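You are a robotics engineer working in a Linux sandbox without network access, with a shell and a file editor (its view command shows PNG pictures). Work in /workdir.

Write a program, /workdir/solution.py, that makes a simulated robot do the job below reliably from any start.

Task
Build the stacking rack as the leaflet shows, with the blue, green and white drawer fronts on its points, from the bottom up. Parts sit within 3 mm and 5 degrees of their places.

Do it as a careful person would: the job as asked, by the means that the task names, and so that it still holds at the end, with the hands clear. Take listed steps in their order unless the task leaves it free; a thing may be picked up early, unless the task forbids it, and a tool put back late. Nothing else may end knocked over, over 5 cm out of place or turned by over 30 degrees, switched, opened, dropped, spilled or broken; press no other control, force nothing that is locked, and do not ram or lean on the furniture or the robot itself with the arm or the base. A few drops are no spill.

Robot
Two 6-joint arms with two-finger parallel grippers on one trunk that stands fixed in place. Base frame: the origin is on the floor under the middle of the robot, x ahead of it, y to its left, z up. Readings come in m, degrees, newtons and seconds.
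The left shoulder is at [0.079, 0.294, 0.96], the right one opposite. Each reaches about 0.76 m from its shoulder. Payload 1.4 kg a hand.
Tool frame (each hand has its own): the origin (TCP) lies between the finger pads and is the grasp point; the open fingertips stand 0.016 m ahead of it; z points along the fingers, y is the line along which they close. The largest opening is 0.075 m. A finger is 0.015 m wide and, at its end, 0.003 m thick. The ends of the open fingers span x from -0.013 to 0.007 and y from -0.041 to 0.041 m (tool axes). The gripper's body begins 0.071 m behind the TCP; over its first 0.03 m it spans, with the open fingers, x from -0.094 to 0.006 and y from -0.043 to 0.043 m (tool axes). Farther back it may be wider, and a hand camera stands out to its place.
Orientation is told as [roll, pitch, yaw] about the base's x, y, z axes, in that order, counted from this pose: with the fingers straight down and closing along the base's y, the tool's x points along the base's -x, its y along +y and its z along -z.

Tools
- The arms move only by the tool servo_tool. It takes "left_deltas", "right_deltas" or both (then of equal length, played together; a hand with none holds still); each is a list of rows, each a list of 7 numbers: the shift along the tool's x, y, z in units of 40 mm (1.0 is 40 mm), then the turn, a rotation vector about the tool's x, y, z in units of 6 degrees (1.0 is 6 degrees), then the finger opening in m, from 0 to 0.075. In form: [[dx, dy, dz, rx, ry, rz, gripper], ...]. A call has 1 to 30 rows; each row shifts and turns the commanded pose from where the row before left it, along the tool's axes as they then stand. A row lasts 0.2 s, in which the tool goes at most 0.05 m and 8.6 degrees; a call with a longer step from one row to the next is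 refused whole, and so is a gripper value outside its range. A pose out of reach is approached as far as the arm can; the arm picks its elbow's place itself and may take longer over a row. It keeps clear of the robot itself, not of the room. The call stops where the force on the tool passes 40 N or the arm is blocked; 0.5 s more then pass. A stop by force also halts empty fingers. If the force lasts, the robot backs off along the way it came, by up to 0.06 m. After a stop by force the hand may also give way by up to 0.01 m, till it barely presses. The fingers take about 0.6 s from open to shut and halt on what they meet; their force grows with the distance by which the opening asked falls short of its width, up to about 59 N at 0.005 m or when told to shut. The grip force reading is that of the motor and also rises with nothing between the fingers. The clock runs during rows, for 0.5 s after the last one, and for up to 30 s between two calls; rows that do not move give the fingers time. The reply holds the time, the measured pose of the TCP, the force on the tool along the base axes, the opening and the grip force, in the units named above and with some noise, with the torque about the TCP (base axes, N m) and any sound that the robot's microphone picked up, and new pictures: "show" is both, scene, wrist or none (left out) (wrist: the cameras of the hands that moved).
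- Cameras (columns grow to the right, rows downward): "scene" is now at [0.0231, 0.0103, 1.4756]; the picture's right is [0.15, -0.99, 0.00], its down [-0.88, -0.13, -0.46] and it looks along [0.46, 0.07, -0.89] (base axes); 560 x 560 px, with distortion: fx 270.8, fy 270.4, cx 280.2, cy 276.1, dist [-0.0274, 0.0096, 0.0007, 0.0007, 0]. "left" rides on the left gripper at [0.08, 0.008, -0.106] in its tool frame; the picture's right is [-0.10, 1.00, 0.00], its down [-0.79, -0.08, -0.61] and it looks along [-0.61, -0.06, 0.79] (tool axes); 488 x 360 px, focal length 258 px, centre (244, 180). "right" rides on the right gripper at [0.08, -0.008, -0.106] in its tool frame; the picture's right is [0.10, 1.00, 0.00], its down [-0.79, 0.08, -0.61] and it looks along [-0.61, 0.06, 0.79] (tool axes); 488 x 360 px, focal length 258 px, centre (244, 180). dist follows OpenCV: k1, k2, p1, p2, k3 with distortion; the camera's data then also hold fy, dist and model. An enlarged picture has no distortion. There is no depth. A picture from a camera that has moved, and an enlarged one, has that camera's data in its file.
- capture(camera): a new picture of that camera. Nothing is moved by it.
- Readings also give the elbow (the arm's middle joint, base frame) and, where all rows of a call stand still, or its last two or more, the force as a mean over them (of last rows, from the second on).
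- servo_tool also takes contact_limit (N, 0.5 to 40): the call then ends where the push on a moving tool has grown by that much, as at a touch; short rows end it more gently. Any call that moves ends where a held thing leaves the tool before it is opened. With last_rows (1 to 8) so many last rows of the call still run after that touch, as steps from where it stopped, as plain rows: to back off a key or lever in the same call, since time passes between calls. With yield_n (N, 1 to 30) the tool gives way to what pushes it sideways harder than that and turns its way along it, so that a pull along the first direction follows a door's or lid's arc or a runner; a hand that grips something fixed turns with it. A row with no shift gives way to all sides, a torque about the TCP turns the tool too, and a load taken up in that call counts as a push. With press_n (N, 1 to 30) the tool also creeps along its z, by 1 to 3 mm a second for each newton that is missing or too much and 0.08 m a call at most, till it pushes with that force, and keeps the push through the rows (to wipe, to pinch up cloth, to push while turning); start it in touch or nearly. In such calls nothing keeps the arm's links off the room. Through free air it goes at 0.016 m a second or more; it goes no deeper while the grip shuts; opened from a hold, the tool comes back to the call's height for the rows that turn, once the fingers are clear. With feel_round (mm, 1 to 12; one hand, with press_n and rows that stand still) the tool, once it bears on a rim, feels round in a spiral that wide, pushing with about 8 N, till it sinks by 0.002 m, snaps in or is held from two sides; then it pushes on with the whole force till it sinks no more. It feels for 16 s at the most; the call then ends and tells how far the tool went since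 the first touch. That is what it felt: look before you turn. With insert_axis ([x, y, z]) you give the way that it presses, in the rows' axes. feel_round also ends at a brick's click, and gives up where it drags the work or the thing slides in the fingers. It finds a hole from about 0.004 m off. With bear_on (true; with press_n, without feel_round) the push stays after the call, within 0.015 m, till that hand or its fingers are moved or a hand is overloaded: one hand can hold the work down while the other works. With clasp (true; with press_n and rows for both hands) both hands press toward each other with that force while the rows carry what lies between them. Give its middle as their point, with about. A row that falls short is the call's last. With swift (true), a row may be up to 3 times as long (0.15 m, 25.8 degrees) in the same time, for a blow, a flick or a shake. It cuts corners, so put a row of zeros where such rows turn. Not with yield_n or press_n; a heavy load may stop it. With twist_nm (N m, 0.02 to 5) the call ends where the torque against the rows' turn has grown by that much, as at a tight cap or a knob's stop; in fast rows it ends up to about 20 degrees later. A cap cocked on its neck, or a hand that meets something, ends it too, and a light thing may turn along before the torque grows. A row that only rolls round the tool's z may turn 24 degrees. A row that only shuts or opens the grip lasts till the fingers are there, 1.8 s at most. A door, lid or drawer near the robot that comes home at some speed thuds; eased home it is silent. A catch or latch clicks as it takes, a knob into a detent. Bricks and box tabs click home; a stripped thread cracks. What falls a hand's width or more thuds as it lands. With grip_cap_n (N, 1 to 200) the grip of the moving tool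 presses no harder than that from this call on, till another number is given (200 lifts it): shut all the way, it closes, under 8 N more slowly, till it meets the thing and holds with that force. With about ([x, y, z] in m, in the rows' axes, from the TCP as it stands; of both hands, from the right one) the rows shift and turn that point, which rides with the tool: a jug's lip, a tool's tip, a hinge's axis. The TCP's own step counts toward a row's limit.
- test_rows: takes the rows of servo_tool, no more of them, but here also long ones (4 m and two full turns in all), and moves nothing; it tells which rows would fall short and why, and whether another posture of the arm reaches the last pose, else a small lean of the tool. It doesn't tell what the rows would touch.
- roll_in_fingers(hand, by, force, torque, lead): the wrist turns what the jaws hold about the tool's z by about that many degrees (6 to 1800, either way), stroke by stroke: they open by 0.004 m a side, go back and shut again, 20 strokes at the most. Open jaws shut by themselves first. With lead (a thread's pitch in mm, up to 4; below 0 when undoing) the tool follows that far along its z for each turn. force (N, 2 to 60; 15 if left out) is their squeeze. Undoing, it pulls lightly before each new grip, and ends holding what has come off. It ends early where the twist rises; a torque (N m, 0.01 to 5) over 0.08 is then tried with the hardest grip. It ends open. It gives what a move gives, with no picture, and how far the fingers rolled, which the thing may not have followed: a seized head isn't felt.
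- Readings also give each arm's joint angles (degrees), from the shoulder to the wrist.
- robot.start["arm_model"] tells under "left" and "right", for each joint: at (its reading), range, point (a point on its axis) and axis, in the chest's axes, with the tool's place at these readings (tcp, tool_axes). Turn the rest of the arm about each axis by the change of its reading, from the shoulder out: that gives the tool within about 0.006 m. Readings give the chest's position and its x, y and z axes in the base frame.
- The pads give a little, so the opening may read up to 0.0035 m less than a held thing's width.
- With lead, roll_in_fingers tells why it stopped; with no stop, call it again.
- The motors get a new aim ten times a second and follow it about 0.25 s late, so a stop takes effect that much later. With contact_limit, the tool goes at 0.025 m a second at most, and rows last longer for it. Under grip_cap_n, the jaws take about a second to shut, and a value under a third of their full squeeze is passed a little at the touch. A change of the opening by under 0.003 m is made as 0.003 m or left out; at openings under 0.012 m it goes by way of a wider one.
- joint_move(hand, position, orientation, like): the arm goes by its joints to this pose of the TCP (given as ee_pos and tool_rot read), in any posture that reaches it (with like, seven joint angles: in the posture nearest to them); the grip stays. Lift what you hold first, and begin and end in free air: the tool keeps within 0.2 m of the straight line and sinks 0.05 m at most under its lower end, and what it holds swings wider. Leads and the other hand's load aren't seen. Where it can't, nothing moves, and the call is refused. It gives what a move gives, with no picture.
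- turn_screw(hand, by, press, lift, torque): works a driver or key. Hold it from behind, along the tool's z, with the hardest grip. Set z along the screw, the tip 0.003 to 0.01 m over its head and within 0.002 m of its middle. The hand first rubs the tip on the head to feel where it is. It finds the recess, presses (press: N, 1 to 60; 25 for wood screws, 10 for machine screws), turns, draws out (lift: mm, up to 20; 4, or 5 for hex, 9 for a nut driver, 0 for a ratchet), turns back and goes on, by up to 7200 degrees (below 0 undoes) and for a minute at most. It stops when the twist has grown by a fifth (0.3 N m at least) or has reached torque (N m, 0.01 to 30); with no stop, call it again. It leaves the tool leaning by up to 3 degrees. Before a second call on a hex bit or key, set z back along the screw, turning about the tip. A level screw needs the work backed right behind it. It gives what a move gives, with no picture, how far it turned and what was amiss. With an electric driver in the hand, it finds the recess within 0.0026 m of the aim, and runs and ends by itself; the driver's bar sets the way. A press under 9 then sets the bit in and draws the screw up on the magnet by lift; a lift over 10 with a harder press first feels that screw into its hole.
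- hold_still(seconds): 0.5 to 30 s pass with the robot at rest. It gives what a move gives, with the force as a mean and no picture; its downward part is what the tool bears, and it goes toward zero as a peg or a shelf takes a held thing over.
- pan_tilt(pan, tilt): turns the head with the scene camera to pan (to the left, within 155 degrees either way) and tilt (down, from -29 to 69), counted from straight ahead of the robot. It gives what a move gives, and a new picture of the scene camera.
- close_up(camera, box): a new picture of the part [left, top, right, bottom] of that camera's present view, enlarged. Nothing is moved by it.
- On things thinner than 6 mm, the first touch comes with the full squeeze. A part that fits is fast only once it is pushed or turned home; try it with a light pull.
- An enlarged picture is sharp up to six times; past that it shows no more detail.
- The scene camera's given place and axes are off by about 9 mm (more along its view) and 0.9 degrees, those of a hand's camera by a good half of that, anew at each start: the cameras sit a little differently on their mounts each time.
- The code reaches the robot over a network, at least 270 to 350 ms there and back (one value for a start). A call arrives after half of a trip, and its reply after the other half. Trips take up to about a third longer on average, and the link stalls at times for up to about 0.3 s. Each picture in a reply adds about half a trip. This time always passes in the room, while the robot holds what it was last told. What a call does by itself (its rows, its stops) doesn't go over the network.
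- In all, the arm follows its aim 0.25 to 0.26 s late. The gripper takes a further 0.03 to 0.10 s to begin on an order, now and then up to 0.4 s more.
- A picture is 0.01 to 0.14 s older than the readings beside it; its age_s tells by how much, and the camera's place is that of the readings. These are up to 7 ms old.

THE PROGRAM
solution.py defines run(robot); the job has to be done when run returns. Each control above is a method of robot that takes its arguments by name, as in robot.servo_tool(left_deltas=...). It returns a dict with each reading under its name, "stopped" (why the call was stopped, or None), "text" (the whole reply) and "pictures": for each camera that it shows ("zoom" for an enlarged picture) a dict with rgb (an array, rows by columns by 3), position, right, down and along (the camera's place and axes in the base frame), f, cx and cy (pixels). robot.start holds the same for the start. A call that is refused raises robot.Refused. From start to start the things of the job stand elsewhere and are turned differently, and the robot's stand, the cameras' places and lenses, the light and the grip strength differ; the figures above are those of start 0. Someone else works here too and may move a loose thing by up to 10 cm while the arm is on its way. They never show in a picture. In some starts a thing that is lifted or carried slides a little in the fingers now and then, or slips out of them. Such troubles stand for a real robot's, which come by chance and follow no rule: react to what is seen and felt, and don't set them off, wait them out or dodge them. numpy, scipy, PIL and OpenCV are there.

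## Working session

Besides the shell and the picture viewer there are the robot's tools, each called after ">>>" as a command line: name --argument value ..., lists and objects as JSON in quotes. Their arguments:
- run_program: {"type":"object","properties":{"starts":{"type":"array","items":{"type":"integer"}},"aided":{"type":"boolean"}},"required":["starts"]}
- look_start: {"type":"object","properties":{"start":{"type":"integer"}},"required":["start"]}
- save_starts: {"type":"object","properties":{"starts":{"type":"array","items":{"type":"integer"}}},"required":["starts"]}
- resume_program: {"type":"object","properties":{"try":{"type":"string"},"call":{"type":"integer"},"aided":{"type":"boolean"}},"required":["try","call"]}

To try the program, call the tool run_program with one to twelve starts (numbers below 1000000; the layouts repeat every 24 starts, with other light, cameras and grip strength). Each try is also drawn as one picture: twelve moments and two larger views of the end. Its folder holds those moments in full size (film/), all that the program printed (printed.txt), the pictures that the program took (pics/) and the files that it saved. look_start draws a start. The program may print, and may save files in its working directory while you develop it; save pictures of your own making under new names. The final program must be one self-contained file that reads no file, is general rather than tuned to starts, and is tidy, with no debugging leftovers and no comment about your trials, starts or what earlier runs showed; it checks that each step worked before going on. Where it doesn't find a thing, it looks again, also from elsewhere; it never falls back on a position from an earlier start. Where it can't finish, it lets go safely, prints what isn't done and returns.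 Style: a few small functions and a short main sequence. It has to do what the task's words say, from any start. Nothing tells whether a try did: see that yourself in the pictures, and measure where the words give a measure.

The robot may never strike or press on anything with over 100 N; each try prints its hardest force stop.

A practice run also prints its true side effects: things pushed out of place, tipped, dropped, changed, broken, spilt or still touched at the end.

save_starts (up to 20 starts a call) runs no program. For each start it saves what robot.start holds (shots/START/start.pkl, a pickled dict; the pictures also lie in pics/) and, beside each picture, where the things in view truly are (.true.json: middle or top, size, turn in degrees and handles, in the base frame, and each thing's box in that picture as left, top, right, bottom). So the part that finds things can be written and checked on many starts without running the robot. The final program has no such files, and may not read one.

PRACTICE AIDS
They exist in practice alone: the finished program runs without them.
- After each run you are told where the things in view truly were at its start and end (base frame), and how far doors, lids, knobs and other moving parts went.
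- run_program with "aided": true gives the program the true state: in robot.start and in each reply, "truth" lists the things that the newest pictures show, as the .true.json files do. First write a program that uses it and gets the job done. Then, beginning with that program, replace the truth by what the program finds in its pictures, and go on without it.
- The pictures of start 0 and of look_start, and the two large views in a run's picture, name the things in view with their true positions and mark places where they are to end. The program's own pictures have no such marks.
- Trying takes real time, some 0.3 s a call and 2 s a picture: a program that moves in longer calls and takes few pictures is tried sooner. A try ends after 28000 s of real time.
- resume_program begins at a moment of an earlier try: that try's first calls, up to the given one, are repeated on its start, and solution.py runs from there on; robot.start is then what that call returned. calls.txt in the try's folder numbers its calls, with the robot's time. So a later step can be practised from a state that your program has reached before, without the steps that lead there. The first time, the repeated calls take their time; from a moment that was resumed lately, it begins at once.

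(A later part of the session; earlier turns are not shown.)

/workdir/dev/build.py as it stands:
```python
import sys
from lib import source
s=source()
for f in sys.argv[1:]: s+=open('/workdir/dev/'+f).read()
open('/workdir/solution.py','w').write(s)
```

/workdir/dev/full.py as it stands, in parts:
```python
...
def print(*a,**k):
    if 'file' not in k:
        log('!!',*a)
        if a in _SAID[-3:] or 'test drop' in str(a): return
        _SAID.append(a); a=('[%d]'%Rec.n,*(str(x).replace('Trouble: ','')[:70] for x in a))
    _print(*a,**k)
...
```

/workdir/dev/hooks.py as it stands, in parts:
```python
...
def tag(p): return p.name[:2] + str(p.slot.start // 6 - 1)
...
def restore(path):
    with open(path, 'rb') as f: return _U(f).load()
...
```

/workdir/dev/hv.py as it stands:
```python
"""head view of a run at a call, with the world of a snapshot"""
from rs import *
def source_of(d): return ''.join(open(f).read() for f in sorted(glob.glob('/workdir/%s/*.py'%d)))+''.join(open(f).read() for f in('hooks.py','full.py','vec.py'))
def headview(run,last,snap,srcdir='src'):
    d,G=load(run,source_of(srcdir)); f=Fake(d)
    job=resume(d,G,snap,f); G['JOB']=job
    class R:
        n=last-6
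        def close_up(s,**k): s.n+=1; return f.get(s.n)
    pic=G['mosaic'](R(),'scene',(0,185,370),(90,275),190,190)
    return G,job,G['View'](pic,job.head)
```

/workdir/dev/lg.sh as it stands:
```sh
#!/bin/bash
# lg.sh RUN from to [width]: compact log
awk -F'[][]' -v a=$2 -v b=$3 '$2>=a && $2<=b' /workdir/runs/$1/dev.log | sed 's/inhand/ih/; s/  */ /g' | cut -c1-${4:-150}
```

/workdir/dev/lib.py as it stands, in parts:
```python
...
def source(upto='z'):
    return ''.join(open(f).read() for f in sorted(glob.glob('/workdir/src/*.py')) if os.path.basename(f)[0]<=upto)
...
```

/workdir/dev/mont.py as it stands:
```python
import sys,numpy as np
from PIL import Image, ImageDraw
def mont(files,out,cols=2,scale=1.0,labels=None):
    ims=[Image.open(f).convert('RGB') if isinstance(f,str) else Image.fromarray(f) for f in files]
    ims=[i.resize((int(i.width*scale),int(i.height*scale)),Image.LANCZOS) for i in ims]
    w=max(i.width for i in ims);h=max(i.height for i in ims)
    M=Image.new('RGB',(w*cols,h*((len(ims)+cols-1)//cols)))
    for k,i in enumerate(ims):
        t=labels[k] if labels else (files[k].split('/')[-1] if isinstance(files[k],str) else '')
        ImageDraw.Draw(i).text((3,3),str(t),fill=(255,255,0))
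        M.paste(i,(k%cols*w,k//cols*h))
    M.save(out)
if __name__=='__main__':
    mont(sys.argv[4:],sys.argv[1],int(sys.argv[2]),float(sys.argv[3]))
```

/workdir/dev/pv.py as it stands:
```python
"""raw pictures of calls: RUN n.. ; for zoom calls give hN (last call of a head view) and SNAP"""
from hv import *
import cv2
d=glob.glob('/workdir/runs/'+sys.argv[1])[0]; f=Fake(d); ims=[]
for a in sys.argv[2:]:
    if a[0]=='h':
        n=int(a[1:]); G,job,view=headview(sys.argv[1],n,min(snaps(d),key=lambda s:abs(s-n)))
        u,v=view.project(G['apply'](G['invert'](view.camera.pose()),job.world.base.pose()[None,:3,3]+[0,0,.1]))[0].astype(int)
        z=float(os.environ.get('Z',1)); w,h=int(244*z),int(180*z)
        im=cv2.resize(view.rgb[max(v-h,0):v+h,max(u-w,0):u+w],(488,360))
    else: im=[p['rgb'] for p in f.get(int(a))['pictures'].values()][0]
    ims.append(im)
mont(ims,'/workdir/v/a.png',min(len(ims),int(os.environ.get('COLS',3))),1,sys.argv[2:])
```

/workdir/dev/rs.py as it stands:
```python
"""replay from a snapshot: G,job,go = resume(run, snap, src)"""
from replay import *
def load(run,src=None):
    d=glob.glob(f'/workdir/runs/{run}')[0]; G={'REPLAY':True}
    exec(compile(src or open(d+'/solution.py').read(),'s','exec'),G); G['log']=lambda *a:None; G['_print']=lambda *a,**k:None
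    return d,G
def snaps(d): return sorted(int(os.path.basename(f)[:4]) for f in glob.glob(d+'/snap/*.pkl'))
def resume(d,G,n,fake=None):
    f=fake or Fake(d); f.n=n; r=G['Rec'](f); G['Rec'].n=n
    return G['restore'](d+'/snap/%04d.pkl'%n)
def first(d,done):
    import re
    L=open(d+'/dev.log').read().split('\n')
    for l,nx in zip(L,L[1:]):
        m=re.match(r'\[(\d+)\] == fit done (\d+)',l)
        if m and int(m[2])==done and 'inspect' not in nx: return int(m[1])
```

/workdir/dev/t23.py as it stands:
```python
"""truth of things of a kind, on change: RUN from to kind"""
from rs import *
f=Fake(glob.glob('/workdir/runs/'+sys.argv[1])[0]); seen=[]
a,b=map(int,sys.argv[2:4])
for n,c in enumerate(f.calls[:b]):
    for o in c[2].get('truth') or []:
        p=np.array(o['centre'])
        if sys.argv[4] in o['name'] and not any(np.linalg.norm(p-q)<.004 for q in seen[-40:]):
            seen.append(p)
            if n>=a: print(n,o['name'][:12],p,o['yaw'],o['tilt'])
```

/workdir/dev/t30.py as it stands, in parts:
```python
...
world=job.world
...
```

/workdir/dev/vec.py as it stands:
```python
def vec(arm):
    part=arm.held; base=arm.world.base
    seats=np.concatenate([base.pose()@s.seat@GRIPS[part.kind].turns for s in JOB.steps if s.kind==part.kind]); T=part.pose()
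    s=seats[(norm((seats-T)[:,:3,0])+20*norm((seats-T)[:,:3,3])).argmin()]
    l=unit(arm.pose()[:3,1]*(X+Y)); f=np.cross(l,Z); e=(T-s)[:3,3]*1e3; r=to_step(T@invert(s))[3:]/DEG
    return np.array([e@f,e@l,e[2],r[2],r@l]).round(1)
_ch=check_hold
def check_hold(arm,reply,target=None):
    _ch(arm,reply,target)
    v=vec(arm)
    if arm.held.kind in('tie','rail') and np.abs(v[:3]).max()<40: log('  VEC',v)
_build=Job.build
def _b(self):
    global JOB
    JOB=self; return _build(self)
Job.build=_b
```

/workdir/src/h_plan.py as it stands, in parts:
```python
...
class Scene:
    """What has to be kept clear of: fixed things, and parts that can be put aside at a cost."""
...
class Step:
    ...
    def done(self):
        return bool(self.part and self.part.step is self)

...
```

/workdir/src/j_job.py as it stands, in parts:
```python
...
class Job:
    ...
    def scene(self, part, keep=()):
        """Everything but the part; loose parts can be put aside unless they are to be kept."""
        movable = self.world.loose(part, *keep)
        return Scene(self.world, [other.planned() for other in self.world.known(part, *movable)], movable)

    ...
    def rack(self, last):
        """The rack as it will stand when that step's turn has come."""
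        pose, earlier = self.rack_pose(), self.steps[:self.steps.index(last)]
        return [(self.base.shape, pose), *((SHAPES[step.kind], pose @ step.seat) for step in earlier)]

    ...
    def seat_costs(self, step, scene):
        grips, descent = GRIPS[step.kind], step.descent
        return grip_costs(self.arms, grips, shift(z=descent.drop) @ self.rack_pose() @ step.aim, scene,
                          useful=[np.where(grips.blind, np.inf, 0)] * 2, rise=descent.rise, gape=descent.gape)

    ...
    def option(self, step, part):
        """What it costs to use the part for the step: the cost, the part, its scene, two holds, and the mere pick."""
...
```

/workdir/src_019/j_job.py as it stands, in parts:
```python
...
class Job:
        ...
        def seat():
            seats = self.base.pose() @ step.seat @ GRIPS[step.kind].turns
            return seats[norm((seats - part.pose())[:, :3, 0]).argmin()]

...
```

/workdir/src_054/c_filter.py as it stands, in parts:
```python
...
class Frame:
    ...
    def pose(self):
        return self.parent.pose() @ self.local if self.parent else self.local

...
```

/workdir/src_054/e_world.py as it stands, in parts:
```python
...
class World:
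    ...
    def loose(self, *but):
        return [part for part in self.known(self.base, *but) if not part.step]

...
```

```bash
cd /workdir/dev; grep -n "detect_rack" -B2 -A3 ../runs/055_start411/dev.log | cut -c1-330; grep -n "put ra8" -A130 ../runs/055_start415/dev.log | grep "VEC\|>>\|!!" | cut -c1-100 | head -50
```

```text
293-[292] == survey done 10
294-[299]   see cam0.1mm/0.00 ti4:0.90 ti5:0.92 ra8:0.88 ra7:0.90 gr2:0.98 wh3:0.99 po13:0.88 po19:0.89 po15:0.87 po18:0.87 ba0:0.58 bl1:0.94 po17:0.84 ra10:0.95 po14:0.77 ra6:0.93 ra9:0.88 po16:0.77 ra11:0.93 po12:0.85
295:[299] >> detect_rack  t=0
296-[299]   see cam0.1mm/0.01 ti4:0.90 ti5:0.92 ra8:0.88 ra7:0.90 gr2:0.98 wh3:0.99 po13:0.88 po19:0.89 po15:0.87 po18:0.87 ba0:0.81 bl1:0.94 po17:0.82 ra10:0.93 po14:0.76 ra6:0.93 ra9:0.89 po16:0.76 po12:0.85 ra11:0.93
297-[299] FRONT head gr2 [-0.9  1.6] true [-0.6  2.1]
298-[299]   offs ra10 [ 0.4  0.6 -0. ] ra6 [ 0.3 -0.1 -0.1] gr2 [-0.9  1.6  0. ] False
--
316-[313] == survey done 10
317-[320]   see cam0.1mm/0.00 ti4:0.90 ti5:0.92 ra8:0.87 ra7:0.90 gr2:0.98 wh3:0.99 po13:0.87 po19:0.88 po15:0.86 po18:0.89 ba0:0.69 bl1:0.91 po17:0.83 ra10:0.97 po14:0.76 ra6:0.96 ra9:0.88 ra11:0.95 po16:0.85 po12:0.80
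318:[320] >> detect_rack  t=0
319-[320]   see cam0.1mm/0.00 ti4:0.90 ti5:0.92 ra8:0.87 ra7:0.90 gr2:0.98 wh3:0.99 po13:0.87 po19:0.88 po15:0.86 po18:0.89 ba0:0.85 bl1:0.92 po17:0.82 ra10:0.97 po14:0.74 ra6:0.96 ra9:0.89 ra11:0.94 po16:0.86 po12:0.84
320-[320] FRONT head gr2 [-0.3 -1.3] true [-0.7 -0.7]
321-[320]   offs ra10 [ 0.5  0.7 -0.1] ra6 [ 0.5 -0.1 -0.1] gr2 [-0.3 -1.3  0.1] True
187:[216] >> put ra8 [0.51 0.4  0.83] t=500
189-[218]   VEC [ -0.8  25.3 -10.1   0.   -0.3]
191-[219]   VEC [ 0.3  1.  33.5 -0.1 -0.1]
194-[220]   VEC [ 0.3  1.6 27.8  0.2  0.1]
197-[221]   VEC [ 5.   2.5 27.8  0.5 -1.4]
200-[222]   VEC [ 3.9  2.2 27.2  0.3 -1.8]
203-[223]   VEC [ 1.8  2.5 26.5  0.1 -2.3]
206-[224]   VEC [ 1.3  1.8 26.1  0.4 -2.5]
211-[226]   VEC [-0.8  0.6 34.2  0.5 -2.1]
213-[228]   VEC [ 0.7 23.5 -9.7  0.3 -0.4]
215-[229]   VEC [-1.5  1.1 35.7  0.3 -0.1]
218-[230]   VEC [ 0.6 -0.8 34.9 -0.   0. ]
221-[231]   VEC [ 0.1  0.7 26.2  0.   1.6]
224-[232]   VEC [-0.5  1.1 26.2  0.   1.8]
227-[233]   VEC [-0.6  1.5 25.9  0.3  2. ]
230-[234]   VEC [ 0.2  0.8 24.1  0.   3.5]
233-[235]   VEC [-0.8  0.6 23.7 -0.   3.7]
238-[237]   VEC [-3.  -1.5 30.5 -0.   4.3]
240-[239]   VEC [ -1.   24.2 -10.    0.2   0. ]
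242-[240]   VEC [ 1.2 -1.6 30.3 -0.   0.1]
245-[241]   VEC [ 1.6  0.8 36.5  0.1 -0.2]
248-[242]   VEC [ 2.9  2.1 28.7  0.2 -0.3]
251-[243]   VEC [ 3.9  2.8 29.1  0.1 -0.6]
254-[244]   VEC [ 4.1  2.7 28.8  0.1 -0.3]
257-[245]   VEC [ 4.5  2.  28.8 -0.1 -0.4]
260-[246]   VEC [ 7.   1.2 28.9 -0.2 -0.7]
265-[248]   VEC [  5.3   0.1 -36.9  -0.2   0. ]
267-[250]   VEC [ 1.8 23.8 -9.7 -0.2  0.2]
269-[251]   VEC [ 0.6  2.8 35.3 -0.2 -0.3]
272-[252]   VEC [ 0.2  2.6 27.3  0.1  0.6]
275-[253]   VEC [ 0.3  3.3 27.4  0.3  0.6]
278-[254]   VEC [ 0.2  3.3 27.6  0.5  0.6]
281-[255]   VEC [ 0.4  3.6 27.6  0.4  0.6]
284-[256]   VEC [ 0.2  3.4 25.   0.5  3.4]
289-[258]   VEC [-0.3  1.8 33.8  0.5  3.8]
291-[260]   VEC [ 0.5 23.2 -9.3  0.3 -0.1]
293-[261]   VEC [ 0.6 -2.8 35.  -0.1 -0.4]
296-[262]   VEC [ 0.1  0.5 28.5  0.4 -0.2]
299-[263]   VEC [ 1.   2.5 28.5  0.6 -0.1]
302-[264]   VEC [ 0.6  0.9 28.2  0.3 -0. ]
305-[265]   VEC [-0.2 -0.6 28.4  0.5 -0.1]
308-[266]   VEC [ 0.1 -0.2 28.   0.4  0. ]
313-[268]   VEC [-2.2 -2.5 34.7  0.5  0.8]
315-[270]   VEC [ -0.1  22.6 -11.    0.2   0.2]
317-[271]   VEC [-3.4 -0.1 33.7  0.1 -0. ]
```

```bash
cd /workdir; cp -r src src_056; cd dev; python3 build.py hooks.py full.py vec.py
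```

```text
(no output)
```

>>> run_program --starts '[420,421,422,423,424,425,432,433,434,435,436,437]' --aided true

```text
start 420: the program ran to its end; ended at 2407 s after 977 calls; force stops 0; side effects: none; picture: runs/057_start420/film.png
truly, at the start (base frame, m): rack base middle [0.563, 0.286, 0.764], turned -113.0 degrees; pointed rail middle [0.323, -0.028, 0.751], turned -8.0 degrees; pointed rail middle [0.394, -0.049, 0.751], turned -5.0 degrees; blue slab front middle [0.49, 0.604, 0.761], turned -94.0 degrees; rack post middle [0.295, -0.158, 0.785], turned -73.0 degrees; rack post middle [0.429, -0.163, 0.785], turned -88.0 degrees; rack post middle [0.601, -0.109, 0.785], turned -76.0 degrees; rack post middle [0.498, -0.132, 0.785], turned -120.0 degrees; pointed rail middle [0.448, 0.01, 0.751], turned 2.0 degrees; pointed rail middle [0.523, 0.003, 0.751], turned -19.0 degrees; green slab front middle [0.625, 0.603, 0.761], turned -96.0 degrees; rack post middle [0.37, -0.18, 0.785], turned -83.0 degrees; rack post middle [0.417, -0.213, 0.785], turned -83.0 degrees; rack post middle [0.496, -0.177, 0.785], turned -76.0 degrees; rack post middle [0.643, -0.236, 0.785], turned -67.0 degrees; pointed rail middle [0.671, 0.031, 0.751], turned -75.0 degrees
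truly, at the end (base frame, m): rack base middle [0.495, 0.314, 0.764], turned -152.0 degrees; pointed rail middle [0.57, 0.354, 0.771], turned 28.0 degrees; pointed rail middle [0.42, 0.274, 0.771], turned 28.0 degrees; blue slab front middle [0.495, 0.315, 0.803], turned -152.0 degrees; rack post middle [0.6, 0.298, 0.817], turned -60.0 degrees; rack post middle [0.45, 0.217, 0.817], turned -91.0 degrees; rack post middle [0.451, 0.218, 0.891], turned -33.0 degrees; rack post middle [0.389, 0.33, 0.817], turned 29.0 degrees; pointed rail middle [0.57, 0.354, 0.845], turned 28.0 degrees; pointed rail middle [0.42, 0.274, 0.845], turned 28.0 degrees; green slab front middle [0.495, 0.313, 0.877], turned -151.0 degrees; rack post middle [0.54, 0.411, 0.817], turned 68.0 degrees; rack post middle [0.6, 0.298, 0.891], turned -81.0 degrees; rack post middle [0.54, 0.41, 0.891], turned 55.0 degrees; rack post middle [0.389, 0.33, 0.891], turned 99.0 degrees; pointed rail middle [0.671, 0.031, 0.751], turned -75.0 degrees
[33] the tie is not where it was expected.
[975] Giving up: the work makes no headway.
[977] Not fitted: rail, rail, white front, tie, tie.

start 421: the program ran to its end; ended at 1382 s after 546 calls; force stops 0; side effects: none; picture: runs/057_start421/film.png
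truly, at the start (base frame, m): rack base middle [0.509, 0.286, 0.764], turned -95.0 degrees; pointed rail middle [0.304, -0.015, 0.751], turned -8.0 degrees; pointed rail middle [0.439, 0.036, 0.751], turned -12.0 degrees; blue slab front middle [0.474, 0.578, 0.761], turned -90.0 degrees; rack post middle [0.311, -0.146, 0.785], turned -122.0 degrees; rack post middle [0.444, -0.08, 0.785], turned -89.0 degrees; rack post middle [0.456, -0.138, 0.785], turned -96.0 degrees; rack post middle [0.619, -0.141, 0.785], turned -58.0 degrees; pointed rail middle [0.681, -0.063, 0.751], turned 86.0 degrees; pointed rail middle [0.523, -0.01, 0.751], turned -5.0 degrees; green slab front middle [0.615, 0.605, 0.761], turned -81.0 degrees; rack post middle [0.352, -0.211, 0.785], turned -105.0 degrees; rack post middle [0.539, -0.156, 0.785], turned -106.0 degrees; rack post middle [0.438, -0.208, 0.785], turned -123.0 degrees; rack post middle [0.533, -0.21, 0.785], turned -109.0 degrees; pointed rail middle [0.754, 0.16, 0.751], turned -62.0 degrees
truly, at the end (base frame, m): rack base middle [0.437, 0.301, 0.764], turned -131.0 degrees; pointed rail middle [0.493, 0.365, 0.771], turned 49.0 degrees; pointed rail middle [0.38, 0.238, 0.771], turned 49.0 degrees; blue slab front middle [0.437, 0.302, 0.803], turned -131.0 degrees; rack post middle [0.445, 0.407, 0.817], turned 73.0 degrees; rack post middle [0.333, 0.28, 0.817], turned 33.0 degrees; rack post middle [0.332, 0.28, 0.891], turned 5.0 degrees; pointed rail middle [0.38, 0.237, 0.919], turned 48.0 degrees; pointed rail middle [0.493, 0.365, 0.845], turned 49.0 degrees; green slab front middle [0.437, 0.302, 0.877], turned -132.0 degrees; rack post middle [0.428, 0.195, 0.817], turned -87.0 degrees; rack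 post middle [0.445, 0.407, 0.891], turned 39.0 degrees; rack post middle [0.541, 0.322, 0.891], turned -116.0 degrees; rack post middle [0.428, 0.195, 0.891], turned -43.0 degrees; pointed rail middle [0.38, 0.238, 0.845], turned -132.0 degrees; pointed rail middle [0.493, 0.365, 0.919], turned 48.0 degrees
[546] The rack is built.

start 422: the program ran to its end; ended at 1315 s after 546 calls; force stops 0; side effects: none; picture: runs/057_start422/film.png
truly, at the start (base frame, m): rack base middle [0.511, 0.251, 0.764], turned 168.0 degrees; pointed rail middle [0.285, -0.08, 0.751], turned 3.0 degrees; pointed rail middle [0.337, -0.078, 0.751], turned 3.0 degrees; blue slab front middle [0.429, 0.498, 0.761], turned -91.0 degrees; rack post middle [0.303, -0.197, 0.785], turned -72.0 degrees; rack post middle [0.363, -0.202, 0.785], turned -80.0 degrees; rack post middle [0.568, -0.18, 0.785], turned -66.0 degrees; rack post middle [0.478, -0.14, 0.785], turned -59.0 degrees; pointed rail middle [0.404, -0.064, 0.751], turned 0.0 degrees; pointed rail middle [0.482, 0.016, 0.751], turned 180.0 degrees; green slab front middle [0.575, 0.51, 0.761], turned -94.0 degrees; rack post middle [0.248, -0.286, 0.785], turned -80.0 degrees; rack post middle [0.429, -0.307, 0.785], turned -105.0 degrees; rack post middle [0.366, -0.255, 0.785], turned -102.0 degrees; rack post middle [0.517, -0.196, 0.785], turned -109.0 degrees; pointed rail middle [0.737, 0.116, 0.751], turned 133.0 degrees
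truly, at the end (base frame, m): rack base middle [0.425, 0.235, 0.764], turned -158.0 degrees; pointed rail middle [0.504, 0.267, 0.771], turned 22.0 degrees; pointed rail middle [0.346, 0.203, 0.771], turned 22.0 degrees; blue slab front middle [0.426, 0.236, 0.803], turned -158.0 degrees; rack post middle [0.48, 0.326, 0.817], turned 60.0 degrees; rack post middle [0.48, 0.326, 0.891], turned -86.0 degrees; rack post middle [0.37, 0.144, 0.817], turned -4.0 degrees; pointed rail middle [0.504, 0.266, 0.845], turned 22.0 degrees; pointed rail middle [0.346, 0.203, 0.845], turned -158.0 degrees; green slab front middle [0.426, 0.234, 0.877], turned -158.0 degrees; rack post middle [0.323, 0.263, 0.891], turned -70.0 degrees; rack post middle [0.37, 0.144, 0.891], turned 50.0 degrees; rack post middle [0.528, 0.207, 0.891], turned -99.0 degrees; rack post middle [0.322, 0.263, 0.817], turned -16.0 degrees; pointed rail middle [0.346, 0.203, 0.919], turned 22.0 degrees; pointed rail middle [0.504, 0.267, 0.919], turned -158.0 degrees
[500] the tie does not sit right.
[546] The rack is built.

start 423: the program ran to its end; ended at 1132 s after 476 calls; force stops 0; side effects: none; picture: runs/057_start423/film.png
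truly, at the start (base frame, m): rack base middle [0.481, 0.272, 0.764], turned 87.0 degrees; pointed rail middle [0.273, 0.048, 0.751], turned 0.0 degrees; pointed rail middle [0.378, 0.037, 0.751], turned 157.0 degrees; blue slab front middle [0.438, 0.597, 0.761], turned -87.0 degrees; rack post middle [0.272, -0.159, 0.785], turned -107.0 degrees; rack post middle [0.342, -0.115, 0.785], turned -87.0 degrees; rack post middle [0.503, -0.092, 0.785], turned -123.0 degrees; rack post middle [0.627, -0.097, 0.785], turned -96.0 degrees; pointed rail middle [0.335, -0.32, 0.751], turned 91.0 degrees; pointed rail middle [0.45, -0.01, 0.751], turned 0.0 degrees; green slab front middle [0.566, 0.621, 0.761], turned 82.0 degrees; rack post middle [0.418, -0.143, 0.785], turned -68.0 degrees; rack post middle [0.462, -0.259, 0.785], turned -77.0 degrees; rack post middle [0.395, -0.098, 0.785], turned -102.0 degrees; rack post middle [0.535, -0.232, 0.785], turned -61.0 degrees; pointed rail middle [0.499, 0.029, 0.751], turned 177.0 degrees
truly, at the end (base frame, m): rack base middle [0.424, 0.314, 0.764], turned 124.0 degrees; pointed rail middle [0.377, 0.384, 0.771], turned 124.0 degrees; pointed rail middle [0.472, 0.244, 0.771], turned -56.0 degrees; blue slab front middle [0.424, 0.313, 0.803], turned -56.0 degrees; rack post middle [0.525, 0.279, 0.891], turned -46.0 degrees; rack post middle [0.323, 0.349, 0.891], turned -104.0 degrees; pointed rail middle [0.376, 0.385, 0.919], turned 124.0 degrees; pointed rail middle [0.376, 0.384, 0.845], turned 124.0 degrees; green slab front middle [0.423, 0.313, 0.877], turned 124.0 degrees; rack post middle [0.323, 0.348, 0.817], turned 10.0 degrees; rack post middle [0.419, 0.208, 0.817], turned -158.0 degrees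; rack post middle [0.419, 0.208, 0.891], turned 38.0 degrees; pointed rail middle [0.472, 0.244, 0.845], turned -56.0 degrees; pointed rail middle [0.472, 0.243, 0.919], turned -56.0 degrees; white slab front middle [0.424, 0.315, 0.951], turned -56.0 degrees; tie bar middle [0.372, 0.278, 0.926], turned -56.0 degrees
[80] the rail is not where it was expected.
[476] The rack is built.

start 424: the program ran to its end; ended at 1101 s after 477 calls; force stops 0; side effects: none; picture: runs/057_start424/film.png
truly, at the start (base frame, m): rack base middle [0.496, 0.31, 0.764], turned -86.0 degrees; pointed rail middle [0.297, 0.127, 0.751], turned 179.0 degrees; pointed rail middle [0.503, 0.135, 0.751], turned -84.0 degrees; blue slab front middle [0.486, 0.608, 0.761], turned -89.0 degrees; rack post middle [0.33, -0.082, 0.785], turned -83.0 degrees; rack post middle [0.371, -0.091, 0.785], turned -90.0 degrees; rack post middle [0.436, -0.096, 0.785], turned -53.0 degrees; rack post middle [0.594, -0.099, 0.785], turned -110.0 degrees; pointed rail middle [0.422, 0.022, 0.751], turned 115.0 degrees; pointed rail middle [0.717, 0.1, 0.751], turned 38.0 degrees; green slab front middle [0.619, 0.612, 0.761], turned -96.0 degrees; rack post middle [0.364, -0.202, 0.785], turned -65.0 degrees; rack post middle [0.412, -0.14, 0.785], turned -80.0 degrees; rack post middle [0.539, -0.113, 0.785], turned -127.0 degrees; rack post middle [0.651, -0.122, 0.785], turned -90.0 degrees; pointed rail middle [0.475, -0.293, 0.751], turned 97.0 degrees
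truly, at the end (base frame, m): rack base middle [0.406, 0.285, 0.764], turned -56.0 degrees; pointed rail middle [0.454, 0.215, 0.845], turned -56.0 degrees; pointed rail middle [0.454, 0.215, 0.771], turned -56.0 degrees; blue slab front middle [0.406, 0.285, 0.803], turned -56.0 degrees; rack post middle [0.4, 0.179, 0.817], turned -77.0 degrees; rack post middle [0.4, 0.179, 0.891], turned -104.0 degrees; pointed rail middle [0.358, 0.356, 0.771], turned 124.0 degrees; pointed rail middle [0.359, 0.357, 0.919], turned 124.0 degrees; green slab front middle [0.405, 0.284, 0.877], turned -56.0 degrees; rack post middle [0.506, 0.251, 0.891], turned 27.0 degrees; rack post middle [0.305, 0.32, 0.817], turned 0.0 degrees; rack post middle [0.305, 0.32, 0.891], turned -23.0 degrees; pointed rail middle [0.453, 0.215, 0.919], turned 124.0 degrees; pointed rail middle [0.359, 0.356, 0.845], turned 124.0 degrees; white slab front middle [0.406, 0.287, 0.951], turned 123.0 degrees; tie bar middle [0.459, 0.321, 0.926], turned 124.0 degrees
[477] The rack is built.

start 425: the program ran to its end; ended at 1194 s after 507 calls; force stops 0; side effects: none; picture: runs/057_start425/film.png
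truly, at the start (base frame, m): rack base middle [0.556, 0.17, 0.764], turned 172.0 degrees; pointed rail middle [0.298, -0.217, 0.751], turned 166.0 degrees; pointed rail middle [0.367, -0.101, 0.751], turned 4.0 degrees; blue slab front middle [0.464, 0.514, 0.761], turned -90.0 degrees; rack post middle [0.369, -0.218, 0.785], turned -83.0 degrees; rack post middle [0.514, -0.202, 0.785], turned -53.0 degrees; rack post middle [0.43, -0.236, 0.785], turned -55.0 degrees; rack post middle [0.517, -0.256, 0.785], turned -87.0 degrees; pointed rail middle [0.463, -0.046, 0.751], turned -19.0 degrees; pointed rail middle [0.407, -0.381, 0.751], turned -96.0 degrees; green slab front middle [0.599, 0.475, 0.761], turned -96.0 degrees; rack post middle [0.371, -0.269, 0.785], turned -56.0 degrees; rack post middle [0.42, -0.288, 0.785], turned -91.0 degrees; rack post middle [0.573, -0.22, 0.785], turned -93.0 degrees; rack post middle [0.538, -0.295, 0.785], turned -80.0 degrees; pointed rail middle [0.591, -0.11, 0.751], turned 3.0 degrees
truly, at the end (base frame, m): rack base middle [0.484, 0.206, 0.764], turned -158.0 degrees; pointed rail middle [0.563, 0.238, 0.845], turned -158.0 degrees; pointed rail middle [0.563, 0.238, 0.771], turned 22.0 degrees; blue slab front middle [0.484, 0.206, 0.803], turned -157.0 degrees; rack post middle [0.381, 0.232, 0.817], turned 61.0 degrees; rack post middle [0.538, 0.297, 0.817], turned 88.0 degrees; rack post middle [0.43, 0.114, 0.891], turned -27.0 degrees; pointed rail middle [0.405, 0.173, 0.771], turned 23.0 degrees; pointed rail middle [0.406, 0.173, 0.845], turned 22.0 degrees; green slab front middle [0.485, 0.207, 0.877], turned -157.0 degrees; rack post middle [0.587, 0.179, 0.891], turned -50.0 degrees; rack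 post middle [0.43, 0.114, 0.817], turned 39.0 degrees; rack post middle [0.381, 0.232, 0.891], turned -3.0 degrees; rack post middle [0.538, 0.297, 0.891], turned -40.0 degrees; pointed rail middle [0.563, 0.239, 0.919], turned 22.0 degrees; pointed rail middle [0.406, 0.173, 0.919], turned -158.0 degrees
[507] The rack is built.

start 432: the program ran to its end; ended at 1339 s after 558 calls; force stops 0; side effects: none; picture: runs/057_start432/film.png
truly, at the start (base frame, m): rack base middle [0.588, 0.299, 0.764], turned -93.0 degrees; pointed rail middle [0.446, 0.032, 0.751], turned 77.0 degrees; pointed rail middle [0.564, -0.056, 0.751], turned -94.0 degrees; blue slab front middle [0.524, 0.576, 0.761], turned -86.0 degrees; rack post middle [0.37, -0.079, 0.785], turned -122.0 degrees; rack post middle [0.426, -0.055, 0.785], turned -61.0 degrees; rack post middle [0.517, -0.158, 0.785], turned -93.0 degrees; rack post middle [0.627, -0.151, 0.785], turned -101.0 degrees; pointed rail middle [0.486, 0.101, 0.751], turned -90.0 degrees; pointed rail middle [0.446, -0.306, 0.751], turned 77.0 degrees; green slab front middle [0.655, 0.57, 0.761], turned -85.0 degrees; rack post middle [0.404, -0.132, 0.785], turned -107.0 degrees; rack post middle [0.465, -0.166, 0.785], turned -115.0 degrees; rack post middle [0.507, -0.206, 0.785], turned -89.0 degrees; rack post middle [0.653, -0.212, 0.785], turned -54.0 degrees; pointed rail middle [0.765, 0.176, 0.751], turned 44.0 degrees
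truly, at the end (base frame, m): rack base middle [0.5, 0.275, 0.764], turned -140.0 degrees; pointed rail middle [0.435, 0.22, 0.771], turned 40.0 degrees; pointed rail middle [0.566, 0.329, 0.845], turned -140.0 degrees; blue slab front middle [0.5, 0.275, 0.803], turned -140.0 degrees; rack post middle [0.524, 0.378, 0.817], turned 90.0 degrees; rack post middle [0.606, 0.28, 0.891], turned -94.0 degrees; rack post middle [0.475, 0.171, 0.891], turned -74.0 degrees; pointed rail middle [0.565, 0.329, 0.771], turned -140.0 degrees; pointed rail middle [0.565, 0.329, 0.919], turned 40.0 degrees; green slab front middle [0.499, 0.275, 0.877], turned -140.0 degrees; rack post middle [0.476, 0.171, 0.817], turned -111.0 degrees; rack post middle [0.393, 0.269, 0.817], turned 21.0 degrees; rack post middle [0.524, 0.378, 0.891], turned 44.0 degrees; rack post middle [0.393, 0.269, 0.891], turned -4.0 degrees; pointed rail middle [0.434, 0.22, 0.919], turned 40.0 degrees; pointed rail middle [0.435, 0.22, 0.845], turned 40.0 degrees
[558] The rack is built.

start 433: the program ran to its end; ended at 1293 s after 547 calls; force stops 0; side effects: none; picture: runs/057_start433/film.png
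truly, at the start (base frame, m): rack base middle [0.511, 0.203, 0.764], turned -97.0 degrees; pointed rail middle [0.293, -0.057, 0.751], turned 139.0 degrees; pointed rail middle [0.404, -0.068, 0.751], turned -3.0 degrees; blue slab front middle [0.429, 0.494, 0.761], turned -91.0 degrees; rack post middle [0.303, -0.165, 0.785], turned -85.0 degrees; rack post middle [0.386, -0.187, 0.785], turned -84.0 degrees; rack post middle [0.559, -0.199, 0.785], turned -91.0 degrees; rack post middle [0.475, -0.213, 0.785], turned -57.0 degrees; pointed rail middle [0.522, -0.346, 0.751], turned 36.0 degrees; pointed rail middle [0.473, -0.036, 0.751], turned -2.0 degrees; green slab front middle [0.579, 0.534, 0.761], turned -91.0 degrees; rack post middle [0.259, -0.22, 0.785], turned -106.0 degrees; rack post middle [0.314, -0.286, 0.785], turned -72.0 degrees; rack post middle [0.373, -0.289, 0.785], turned -110.0 degrees; rack post middle [0.4, -0.242, 0.785], turned -75.0 degrees; pointed rail middle [0.531, -0.071, 0.751], turned 175.0 degrees
truly, at the end (base frame, m): rack base middle [0.413, 0.222, 0.764], turned -52.0 degrees; pointed rail middle [0.465, 0.154, 0.771], turned -52.0 degrees; pointed rail middle [0.361, 0.29, 0.771], turned 127.0 degrees; blue slab front middle [0.413, 0.222, 0.803], turned -52.0 degrees; rack post middle [0.31, 0.25, 0.817], turned -121.0 degrees; rack post middle [0.414, 0.116, 0.891], turned 156.0 degrees; rack post middle [0.414, 0.116, 0.817], turned -8.0 degrees; pointed rail middle [0.464, 0.154, 0.919], turned 127.0 degrees; pointed rail middle [0.465, 0.155, 0.845], turned 127.0 degrees; green slab front middle [0.413, 0.223, 0.877], turned -52.0 degrees; rack post middle [0.412, 0.328, 0.891], turned 54.0 degrees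; rack post middle [0.31, 0.25, 0.891], turned 18.0 degrees; rack post middle [0.515, 0.193, 0.891], turned 23.0 degrees; pointed rail middle [0.361, 0.289, 0.845], turned -52.0 degrees; pointed rail middle [0.361, 0.29, 0.919], turned -52.0 degrees; white slab front middle [0.412, 0.222, 0.951], turned -53.0 degrees
[547] The rack is built.

start 434: the program ran to its end; ended at 1345 s after 557 calls; force stops 0; side effects: none; picture: runs/057_start434/film.png
truly, at the start (base frame, m): rack base middle [0.51, 0.265, 0.764], turned -91.0 degrees; pointed rail middle [0.337, -0.011, 0.751], turned -1.0 degrees; pointed rail middle [0.441, 0.049, 0.751], turned 13.0 degrees; blue slab front middle [0.472, 0.554, 0.761], turned -89.0 degrees; rack post middle [0.451, -0.067, 0.785], turned -107.0 degrees; rack post middle [0.376, -0.139, 0.785], turned -107.0 degrees; rack post middle [0.46, -0.132, 0.785], turned -86.0 degrees; rack post middle [0.602, -0.062, 0.785], turned -119.0 degrees; pointed rail middle [0.702, 0.044, 0.751], turned -6.0 degrees; pointed rail middle [0.503, 0.033, 0.751], turned 2.0 degrees; green slab front middle [0.623, 0.575, 0.761], turned -86.0 degrees; rack post middle [0.297, -0.127, 0.785], turned -103.0 degrees; rack post middle [0.426, -0.243, 0.785], turned -69.0 degrees; rack post middle [0.626, -0.135, 0.785], turned -101.0 degrees; rack post middle [0.536, -0.208, 0.785], turned -67.0 degrees; pointed rail middle [0.613, 0.054, 0.751], turned -1.0 degrees
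truly, at the end (base frame, m): rack base middle [0.408, 0.241, 0.764], turned -46.0 degrees; pointed rail middle [0.467, 0.18, 0.771], turned 135.0 degrees; pointed rail middle [0.468, 0.18, 0.845], turned 134.0 degrees; blue slab front middle [0.407, 0.24, 0.803], turned -46.0 degrees; rack post middle [0.422, 0.135, 0.817], turned 175.0 degrees; rack post middle [0.303, 0.257, 0.817], turned -132.0 degrees; rack post middle [0.513, 0.224, 0.891], turned -47.0 degrees; pointed rail middle [0.348, 0.301, 0.919], turned 134.0 degrees; pointed rail middle [0.349, 0.301, 0.771], turned 134.0 degrees; green slab front middle [0.408, 0.241, 0.877], turned -46.0 degrees; rack post middle [0.303, 0.257, 0.891], turned -57.0 degrees; rack post middle [0.421, 0.136, 0.891], turned -17.0 degrees; pointed rail middle [0.467, 0.18, 0.919], turned 134.0 degrees; pointed rail middle [0.348, 0.302, 0.845], turned 135.0 degrees; white slab front middle [0.407, 0.241, 0.951], turned -45.0 degrees; tie bar middle [0.453, 0.285, 0.926], turned -46.0 degrees
[37] the left arm fell short: stopped in row 8 (left hand): the held thing 
[526] the left arm fell short: stopped in row 5 (left hand): the held thing 
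[557] The rack is built.

start 435: the program ran to its end; ended at 1240 s after 522 calls; force stops 0; side effects: none; picture: runs/057_start435/film.png
truly, at the start (base frame, m): rack base middle [0.495, 0.3, 0.764], turned -90.0 degrees; pointed rail middle [0.356, 0.051, 0.751], turned 19.0 degrees; pointed rail middle [0.286, -0.004, 0.751], turned 1.0 degrees; blue slab front middle [0.479, 0.636, 0.761], turned -87.0 degrees; rack post middle [0.344, -0.107, 0.785], turned -118.0 degrees; rack post middle [0.446, -0.108, 0.785], turned -99.0 degrees; rack post middle [0.509, -0.094, 0.785], turned -107.0 degrees; rack post middle [0.558, -0.102, 0.785], turned -77.0 degrees; pointed rail middle [0.457, 0.013, 0.751], turned 156.0 degrees; pointed rail middle [0.75, 0.241, 0.751], turned -112.0 degrees; green slab front middle [0.62, 0.657, 0.761], turned -101.0 degrees; rack post middle [0.35, -0.172, 0.785], turned -80.0 degrees; rack post middle [0.491, -0.198, 0.785], turned -86.0 degrees; rack post middle [0.618, -0.15, 0.785], turned -67.0 degrees; rack post middle [0.569, -0.163, 0.785], turned -77.0 degrees; pointed rail middle [0.549, 0.037, 0.751], turned 169.0 degrees
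truly, at the end (base frame, m): rack base middle [0.412, 0.245, 0.764], turned -46.0 degrees; pointed rail middle [0.471, 0.183, 0.771], turned 134.0 degrees; pointed rail middle [0.354, 0.306, 0.771], turned 134.0 degrees; blue slab front middle [0.413, 0.245, 0.803], turned -46.0 degrees; rack post middle [0.307, 0.262, 0.817], turned -155.0 degrees; rack post middle [0.518, 0.228, 0.891], turned 12.0 degrees; pointed rail middle [0.472, 0.184, 0.845], turned -46.0 degrees; pointed rail middle [0.354, 0.307, 0.919], turned -46.0 degrees; green slab front middle [0.413, 0.246, 0.877], turned -46.0 degrees; rack post middle [0.426, 0.139, 0.817], turned -142.0 degrees; rack post middle [0.308, 0.262, 0.891], turned 7.0 degrees; rack post middle [0.426, 0.14, 0.891], turned -48.0 degrees; pointed rail middle [0.354, 0.306, 0.845], turned -46.0 degrees; pointed rail middle [0.472, 0.184, 0.919], turned -46.0 degrees; white slab front middle [0.412, 0.246, 0.951], turned -46.0 degrees; tie bar middle [0.459, 0.29, 0.926], turned -46.0 degrees
[522] The rack is built.

start 436: the program ran to its end; ended at 1200 s after 513 calls; force stops 0; side effects: none; picture: runs/057_start436/film.png
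truly, at the start (base frame, m): rack base middle [0.57, 0.265, 0.764], turned 2.0 degrees; pointed rail middle [0.325, 0.021, 0.751], turned 6.0 degrees; pointed rail middle [0.396, 0.04, 0.751], turned 1.0 degrees; rack post middle [0.339, -0.092, 0.785], turned -86.0 degrees; rack post middle [0.407, -0.104, 0.785], turned -94.0 degrees; rack post middle [0.544, 0.013, 0.785], turned -88.0 degrees; rack post middle [0.59, 0.026, 0.785], turned -115.0 degrees; pointed rail middle [0.452, -0.004, 0.751], turned -2.0 degrees; pointed rail middle [0.5, 0.018, 0.751], turned -2.0 degrees; rack post middle [0.363, -0.19, 0.785], turned -90.0 degrees; rack post middle [0.41, -0.195, 0.785], turned -115.0 degrees; rack post middle [0.537, -0.095, 0.785], turned -100.0 degrees; rack post middle [0.496, -0.166, 0.785], turned -94.0 degrees; pointed rail middle [0.739, 0.092, 0.751], turned -130.0 degrees; pointed rail middle [0.688, -0.075, 0.751], turned -8.0 degrees; white slab front middle [0.351, 0.627, 0.761], turned -90.0 degrees
truly, at the end (base frame, m): rack base middle [0.495, 0.249, 0.764], turned 25.0 degrees; pointed rail middle [0.419, 0.214, 0.771], turned 25.0 degrees; pointed rail middle [0.573, 0.284, 0.771], turned 24.0 degrees; blue slab front middle [0.495, 0.25, 0.803], turned -155.0 degrees; rack post middle [0.547, 0.343, 0.817], turned 49.0 degrees; rack post middle [0.445, 0.156, 0.817], turned -154.0 degrees; rack post middle [0.6, 0.227, 0.891], turned -131.0 degrees; pointed rail middle [0.418, 0.214, 0.845], turned 25.0 degrees; pointed rail middle [0.574, 0.285, 0.845], turned 24.0 degrees; green slab front middle [0.496, 0.249, 0.877], turned -155.0 degrees; rack post middle [0.391, 0.272, 0.817], turned 24.0 degrees; rack post middle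 [0.546, 0.343, 0.891], turned 13.0 degrees; rack post middle [0.445, 0.156, 0.891], turned -122.0 degrees; rack post middle [0.391, 0.272, 0.891], turned 23.0 degrees; pointed rail middle [0.573, 0.285, 0.919], turned -156.0 degrees; pointed rail middle [0.418, 0.214, 0.919], turned -155.0 degrees
[513] The rack is built.

start 437: the program ran to its end; ended at 1438 s after 663 calls; force stops 0; side effects: none; picture: runs/057_start437/film.png
truly, at the start (base frame, m): rack base middle [0.502, 0.299, 0.764], turned -92.0 degrees; pointed rail middle [0.316, 0.012, 0.751], turned 18.0 degrees; pointed rail middle [0.398, 0.024, 0.751], turned -4.0 degrees; blue slab front middle [0.492, 0.664, 0.761], turned -102.0 degrees; rack post middle [0.349, -0.108, 0.785], turned -88.0 degrees; rack post middle [0.481, -0.046, 0.785], turned -100.0 degrees; rack post middle [0.43, -0.092, 0.785], turned -75.0 degrees; rack post middle [0.549, -0.1, 0.785], turned -105.0 degrees; pointed rail middle [0.549, 0.082, 0.751], turned 29.0 degrees; pointed rail middle [0.352, -0.157, 0.751], turned 84.0 degrees; green slab front middle [0.642, 0.654, 0.761], turned -85.0 degrees; rack post middle [0.412, -0.208, 0.785], turned -87.0 degrees; rack post middle [0.487, -0.208, 0.785], turned -86.0 degrees; rack post middle [0.494, -0.118, 0.785], turned -58.0 degrees; rack post middle [0.573, -0.148, 0.785], turned -115.0 degrees; pointed rail middle [0.761, 0.082, 0.751], turned -65.0 degrees
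truly, at the end (base frame, m): rack base middle [0.468, 0.364, 0.764], turned -128.0 degrees; pointed rail middle [0.52, 0.432, 0.771], turned 52.0 degrees; pointed rail middle [0.416, 0.297, 0.771], turned 52.0 degrees; blue slab front middle [0.466, 0.365, 0.803], turned -127.0 degrees; rack post middle [0.467, 0.258, 0.817], turned -105.0 degrees; rack post middle [0.469, 0.471, 0.817], turned 79.0 degrees; rack post middle [0.469, 0.471, 0.891], turned 26.0 degrees; pointed rail middle [0.52, 0.432, 0.845], turned 53.0 degrees; pointed rail middle [0.416, 0.297, 0.845], turned 52.0 degrees; green slab front middle [0.469, 0.364, 0.877], turned -128.0 degrees; rack post middle [0.467, 0.258, 0.891], turned -75.0 degrees; rack post middle [0.365, 0.336, 0.817], turned 84.0 degrees; rack post middle [0.365, 0.336, 0.891], turned 13.0 degrees; pointed rail middle [0.416, 0.297, 0.919], turned -128.0 degrees; pointed rail middle [0.519, 0.432, 0.919], turned -128.0 degrees; white slab front middle [0.466, 0.364, 0.951], turned 51.0 degrees
[555] the left arm fell short: stopped in row 8 (left hand): the held thing 
[572] the left hand would knock against the rack.
[662] Giving up: the work makes no headway.
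[663] Not fitted: white front, tie.
```

```bash
cd /workdir/dev; ./sm.sh '057*420' | cut -c600-3500; ./sm.sh '057*437' | cut -c1100-
```

```text
-0.6] true [-0.7 -0.9]} [392]R:ra7 >.. [406]R:ra7 >.. [420]R:ra7 >.. [434]R:ra7 >.. [450]R:ra7 >.. [466]R:ra7 >.. [480]R:ra7 >.. [494]R:ra7 >.. [508]R:ra7 >... [523]R:ra7 >.. [537]R:ra7 >.. [552]R:ra7 >.. [566]R:ra7 >.. [581]R:ra7 >.. [595]R:ra7 >.. [610]R:ra7 >... [625]R:ra7 >.. [639]R:ra7 >.. [654]R:ra7 >.. [670]R:ra7 >.. [685]R:ra7 >.. [699]R:ra7 >.. [713]R:ra7 >.. [727]R:ra7 >.. [741]R:ra7 >.. [755]R:ra7 >.. [770]R:ra7 >.. [784]R:ra7 >.. [798]R:ra7 >.. [813]R:ra7 >.. [827]R:ra7 >.. [841]R:ra7 >.. [857]R:ra7 >.. [872]R:ra7 >.. [887]R:ra7 >.. [901]R:ra7 >.. [916]R:ra7 >.. [930]R:ra7 >.. [946]R:ra7 >.. [960]R:ra7 >.. [975]!! Giving up: work makes no headway. [977]!! Not fitted: rail, rail, white front, tie, tie. END calls 977 cpu 377

] } [570]L:ti5 [572]!! left hand would knock against rack. S [580]L:ti5 [582]!! left hand would knock against rack. S [590]L:ti5 [592]!! left hand would knock against rack. S [600]L:ti5 [602]!! left hand would knock against rack. S [610]L:ti5 [612]!! left hand would knock against rack. S [620]L:ti5 [622]!! left hand would knock against rack. S [630]L:ti5 [632]!! left hand would knock against rack. S [640]L:ti5 [642]!! left hand would knock against rack. S [650]L:ti5 [652]!! left hand would knock against rack. S [660]L:ti5 [662]!! left hand would knock against rack. [662]!! Giving up: work makes no headway. [663]!! Not fitted: white front, tie. END calls 663 cpu 90
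```

```bash
cd /workdir/dev; ./lg.sh 057_start420 392 470 150 | grep "clasp\|put"; ./sm.sh '057*437' | cut -c800-1150;  ./lg.sh 057_start437 540 600 170 | grep -v "see cam" ; python3 t23.py 057_start437 540 600 tie
```

```text
[392] >> clasp right ra7 cost 6.4 skew 0 pitch 18 at [ 0.56 -0.31 0.73] grip [ 1. 0. 20.] head -0 t=0
[399] >> put ra7 [ 0.49 -0.15 0.73] t=944
[406] >> clasp right ra7 cost 6.4 skew 0 pitch 18 at [ 0.49 -0.15 0.73] grip [ 1. 0. 20.] head -0 t=960
[413] >> put ra7 [ 0.5 -0.15 0.73] t=980
[420] >> clasp right ra7 cost 6.4 skew 0 pitch 18 at [ 0.5 -0.15 0.73] grip [ 1. 0. 20.] head -0 t=994
[427] >> put ra7 [ 0.49 -0.12 0.73] t=1014
[434] >> clasp right ra7 cost 6.4 skew 0 pitch 18 at [ 0.49 -0.12 0.73] grip [ 1. 0. 20.] head -0 t=1028
[443] >> put ra7 [ 0.52 -0.17 0.73] t=1052
[450] >> clasp right ra7 cost 6.4 skew 0 pitch 18 at [ 0.52 -0.17 0.73] grip [ 1. 0. 20.] head -0 t=1068
[459] >> put ra7 [ 0.52 -0.17 0.73] t=1093
[466] >> clasp right ra7 cost 6.4 skew 0 pitch 18 at [ 0.52 -0.17 0.73] grip [ 1. 0. 20.] head -0 t=1108

7]L:wh3 >.... S {wh3 [-0.1 -0.7] } [530]L:ti4 >........ [548]L:ti5 [554]STOP/SOUND stopped in ro..held thing left the tool; the commanded pose  [555]!! left arm fell short: stopped in row 8 (left hand): held thing left tool; commanded pose S <ti5 0.98/51 lean [0.3 0.36 0.75] tilt 7> S {wh3 [-0.8 1.6] } [570]L:ti5 [572]!! left hand would knock agains
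[541] VEC [ -0.7 -27.9 29.9 -0.4 -0.2]
[542] VEC [ 0.9 1.6 18.2 0.2 0.1]
[542] misfit 2.1 18.3
[543] VEC [ 0.3 -0.6 21.6 -0.3 -0.1]
[543] misfit 1.0 21.9
[544] VEC [ 1.9 -1.7 13.6 0.3 -0.1]
[544] misfit 2.8 13.8
[545] VEC [ 1.4 -0.9 9.4 0.5 0.2]
[545] misfit 2.1 9.6
[545] misfit 2.1 9.6
[545] misfit 2.1 9.6
[545] misfit 2.1 9.6
[545] >> release width 22.7 t=1247
[548] misfit 0.5 -0.6
[548] == fit done 18
[548] >> clasp left ti5 cost 3.4 skew 0 pitch 54 at [0.3 0.37 0.74] grip [-54. 0. 21.] head 0 t=1253
[554] STOP/SOUND stopped in row 8 (left hand): the held thing left the tool; the commanded pose is now the measured one []
[555] !! Trouble: the left arm fell short: stopped in row 8 (left hand): the held thing left the tool; the commanded pose is now the measured one.
[557] == survey done 18
[564] >> ADOPT ti5 0.98/51 lean [0.3 0.36 0.75] tilt 7
[564] == fit done 18
[564] == inspect done 18
[564] FRONT wrist wh3 [-0.8 1.7] 
[564] == survey done 18
[570] FRONT head wh3 [-0.8 1.6] 
[570] offs wh3 [-0.8 1.6 0.3] False
[570] == fit done 17
[570] >> clasp left ti5 cost 1.7 skew 0 pitch 26 at [0.3 0.36 0.74] grip [-25. 0. 23.] head 0 t=0
[572] !! Trouble: the left hand would knock against the rack.
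[573] == survey done 17
[580] == fit done 17
[580] >> clasp left ti5 cost 1.6 skew 0 pitch 26 at [0.3 0.36 0.74] grip [-25. 0. 23.] head 0 t=0
[582] !! Trouble: the left hand would knock against the rack.
[583] == survey done 17
[590] == fit done 17
[590] >> clasp left ti5 cost 2.3 skew 0 pitch 26 at [0.3 0.36 0.74] grip [-25. 0. 23.] head 0 t=0
[592] !! Trouble: the left hand would knock against the rack.
[593] == survey done 17
[600] == fit done 17
[600] >> clasp left ti5 cost 2.0 skew 0 pitch 26 at [0.3 0.36 0.74] grip [-25. 0. 23.] head 0 t=0
```

```bash
cd /workdir/dev; ./lg.sh 057_start437 564 583 250; python3 pv.py 057_start437 h564 572; cat > t31.py <<'E'
import sys,time
REPLAY=True
from lib import source
exec(source()+open('hooks.py').read())
job=restore('/workdir/runs/057_start420/snap/0406.pkl')
step=[s for s in job.steps if not s.done()]
for step in step[:2]:
    part=[p for p in job.world.loose() if p.kind=='rail' and tag(p)=='ra7'][0]
    a=job.seat_costs(step,job.scene(part)); b=job.seat_costs(step,Scene(job.world,job.rack(step)))
    print(step.seat[:3,3],(job.base.pose()@step.seat)[:3,3],a.min((1,2)),b.min((1,2)), np.isfinite(a).sum(), np.isfinite(b).sum())
    o=job.option(step,part); print(o[0],o[3].cost,o[5])
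E
python3 t31.py
```

```text
[564] see cam0.1mm/0.00 ti4:0.80 wh3:0.96 po15:0.90 po18:0.91 ba0:0.97 po13:0.82 ra7:0.84 po19:0.95 ra8:0.88 ra10:0.92 po12:0.85 po17:0.71 ra6:0.89 gr2:0.97 bl1:0.95 ra9:0.87 po16:0.81
[564] >> ADOPT ti5 0.98/51 lean [0.3 0.36 0.75] tilt 7
[564] == fit done 18
[564] == inspect done 18
[564] FRONT wrist wh3 [-0.8 1.7] 
[564] == survey done 18
[570] see cam0.0mm/0.00 ti4:0.80 wh3:0.97 po15:0.90 po18:0.89 ba0:0.97 po13:0.84 ra7:0.88 po19:0.96 ra8:0.88 ra10:0.90 po12:0.83 po17:0.78 ra6:0.91 gr2:0.97 bl1:0.95 ra9:0.88 po16:0.81 *ti5:0.76
[570] FRONT head wh3 [-0.8 1.6] 
[570] offs wh3 [-0.8 1.6 0.3] False
[570] == fit done 17
[570] >> clasp left ti5 cost 1.7 skew 0 pitch 26 at [0.3 0.36 0.74] grip [-25. 0. 23.] head 0 t=0
[572] see cam2.4mm/0.62 po18:0.79 ra8:0.91 po12:0.73 ra10:0.88 bl1:0.76 gr2:0.52 ra7:0.37 *ti5:0.95
[572] !! Trouble: the left hand would knock against the rack.
[573] == survey done 17
[580] see cam0.0mm/0.00 ti4:0.81 po15:0.90 po18:0.92 ba0:0.98 po13:0.86 ra7:0.88 po19:0.96 ra8:0.87 po12:0.85 ra10:0.91 po17:0.75 ra6:0.91 gr2:0.97 bl1:0.96 ra9:0.88 po16:0.80 *ti5:0.76 *wh3:0.96
[580] == fit done 17
[580] >> clasp left ti5 cost 1.6 skew 0 pitch 26 at [0.3 0.36 0.74] grip [-25. 0. 23.] head 0 t=0
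[582] see cam2.8mm/0.67 po18:0.78 po12:0.79 ra8:0.90 ra10:0.91 bl1:0.79 gr2:0.69 *ti5:0.94
[582] !! Trouble: the left hand would knock against the rack.
[583] == survey done 17
[-0.09  0.    0.17] [0.43 0.27 0.9 ] [ 0. inf] [ 0. inf] 119 119
0.7124326691304835 0.7124326691304835 0.12198127730853381
[0.09 0.   0.17] [0.58 0.35 0.9 ] [0.26  inf] [0.26  inf] 8 8
5.621981277308533 inf 0.12198127730853381
```

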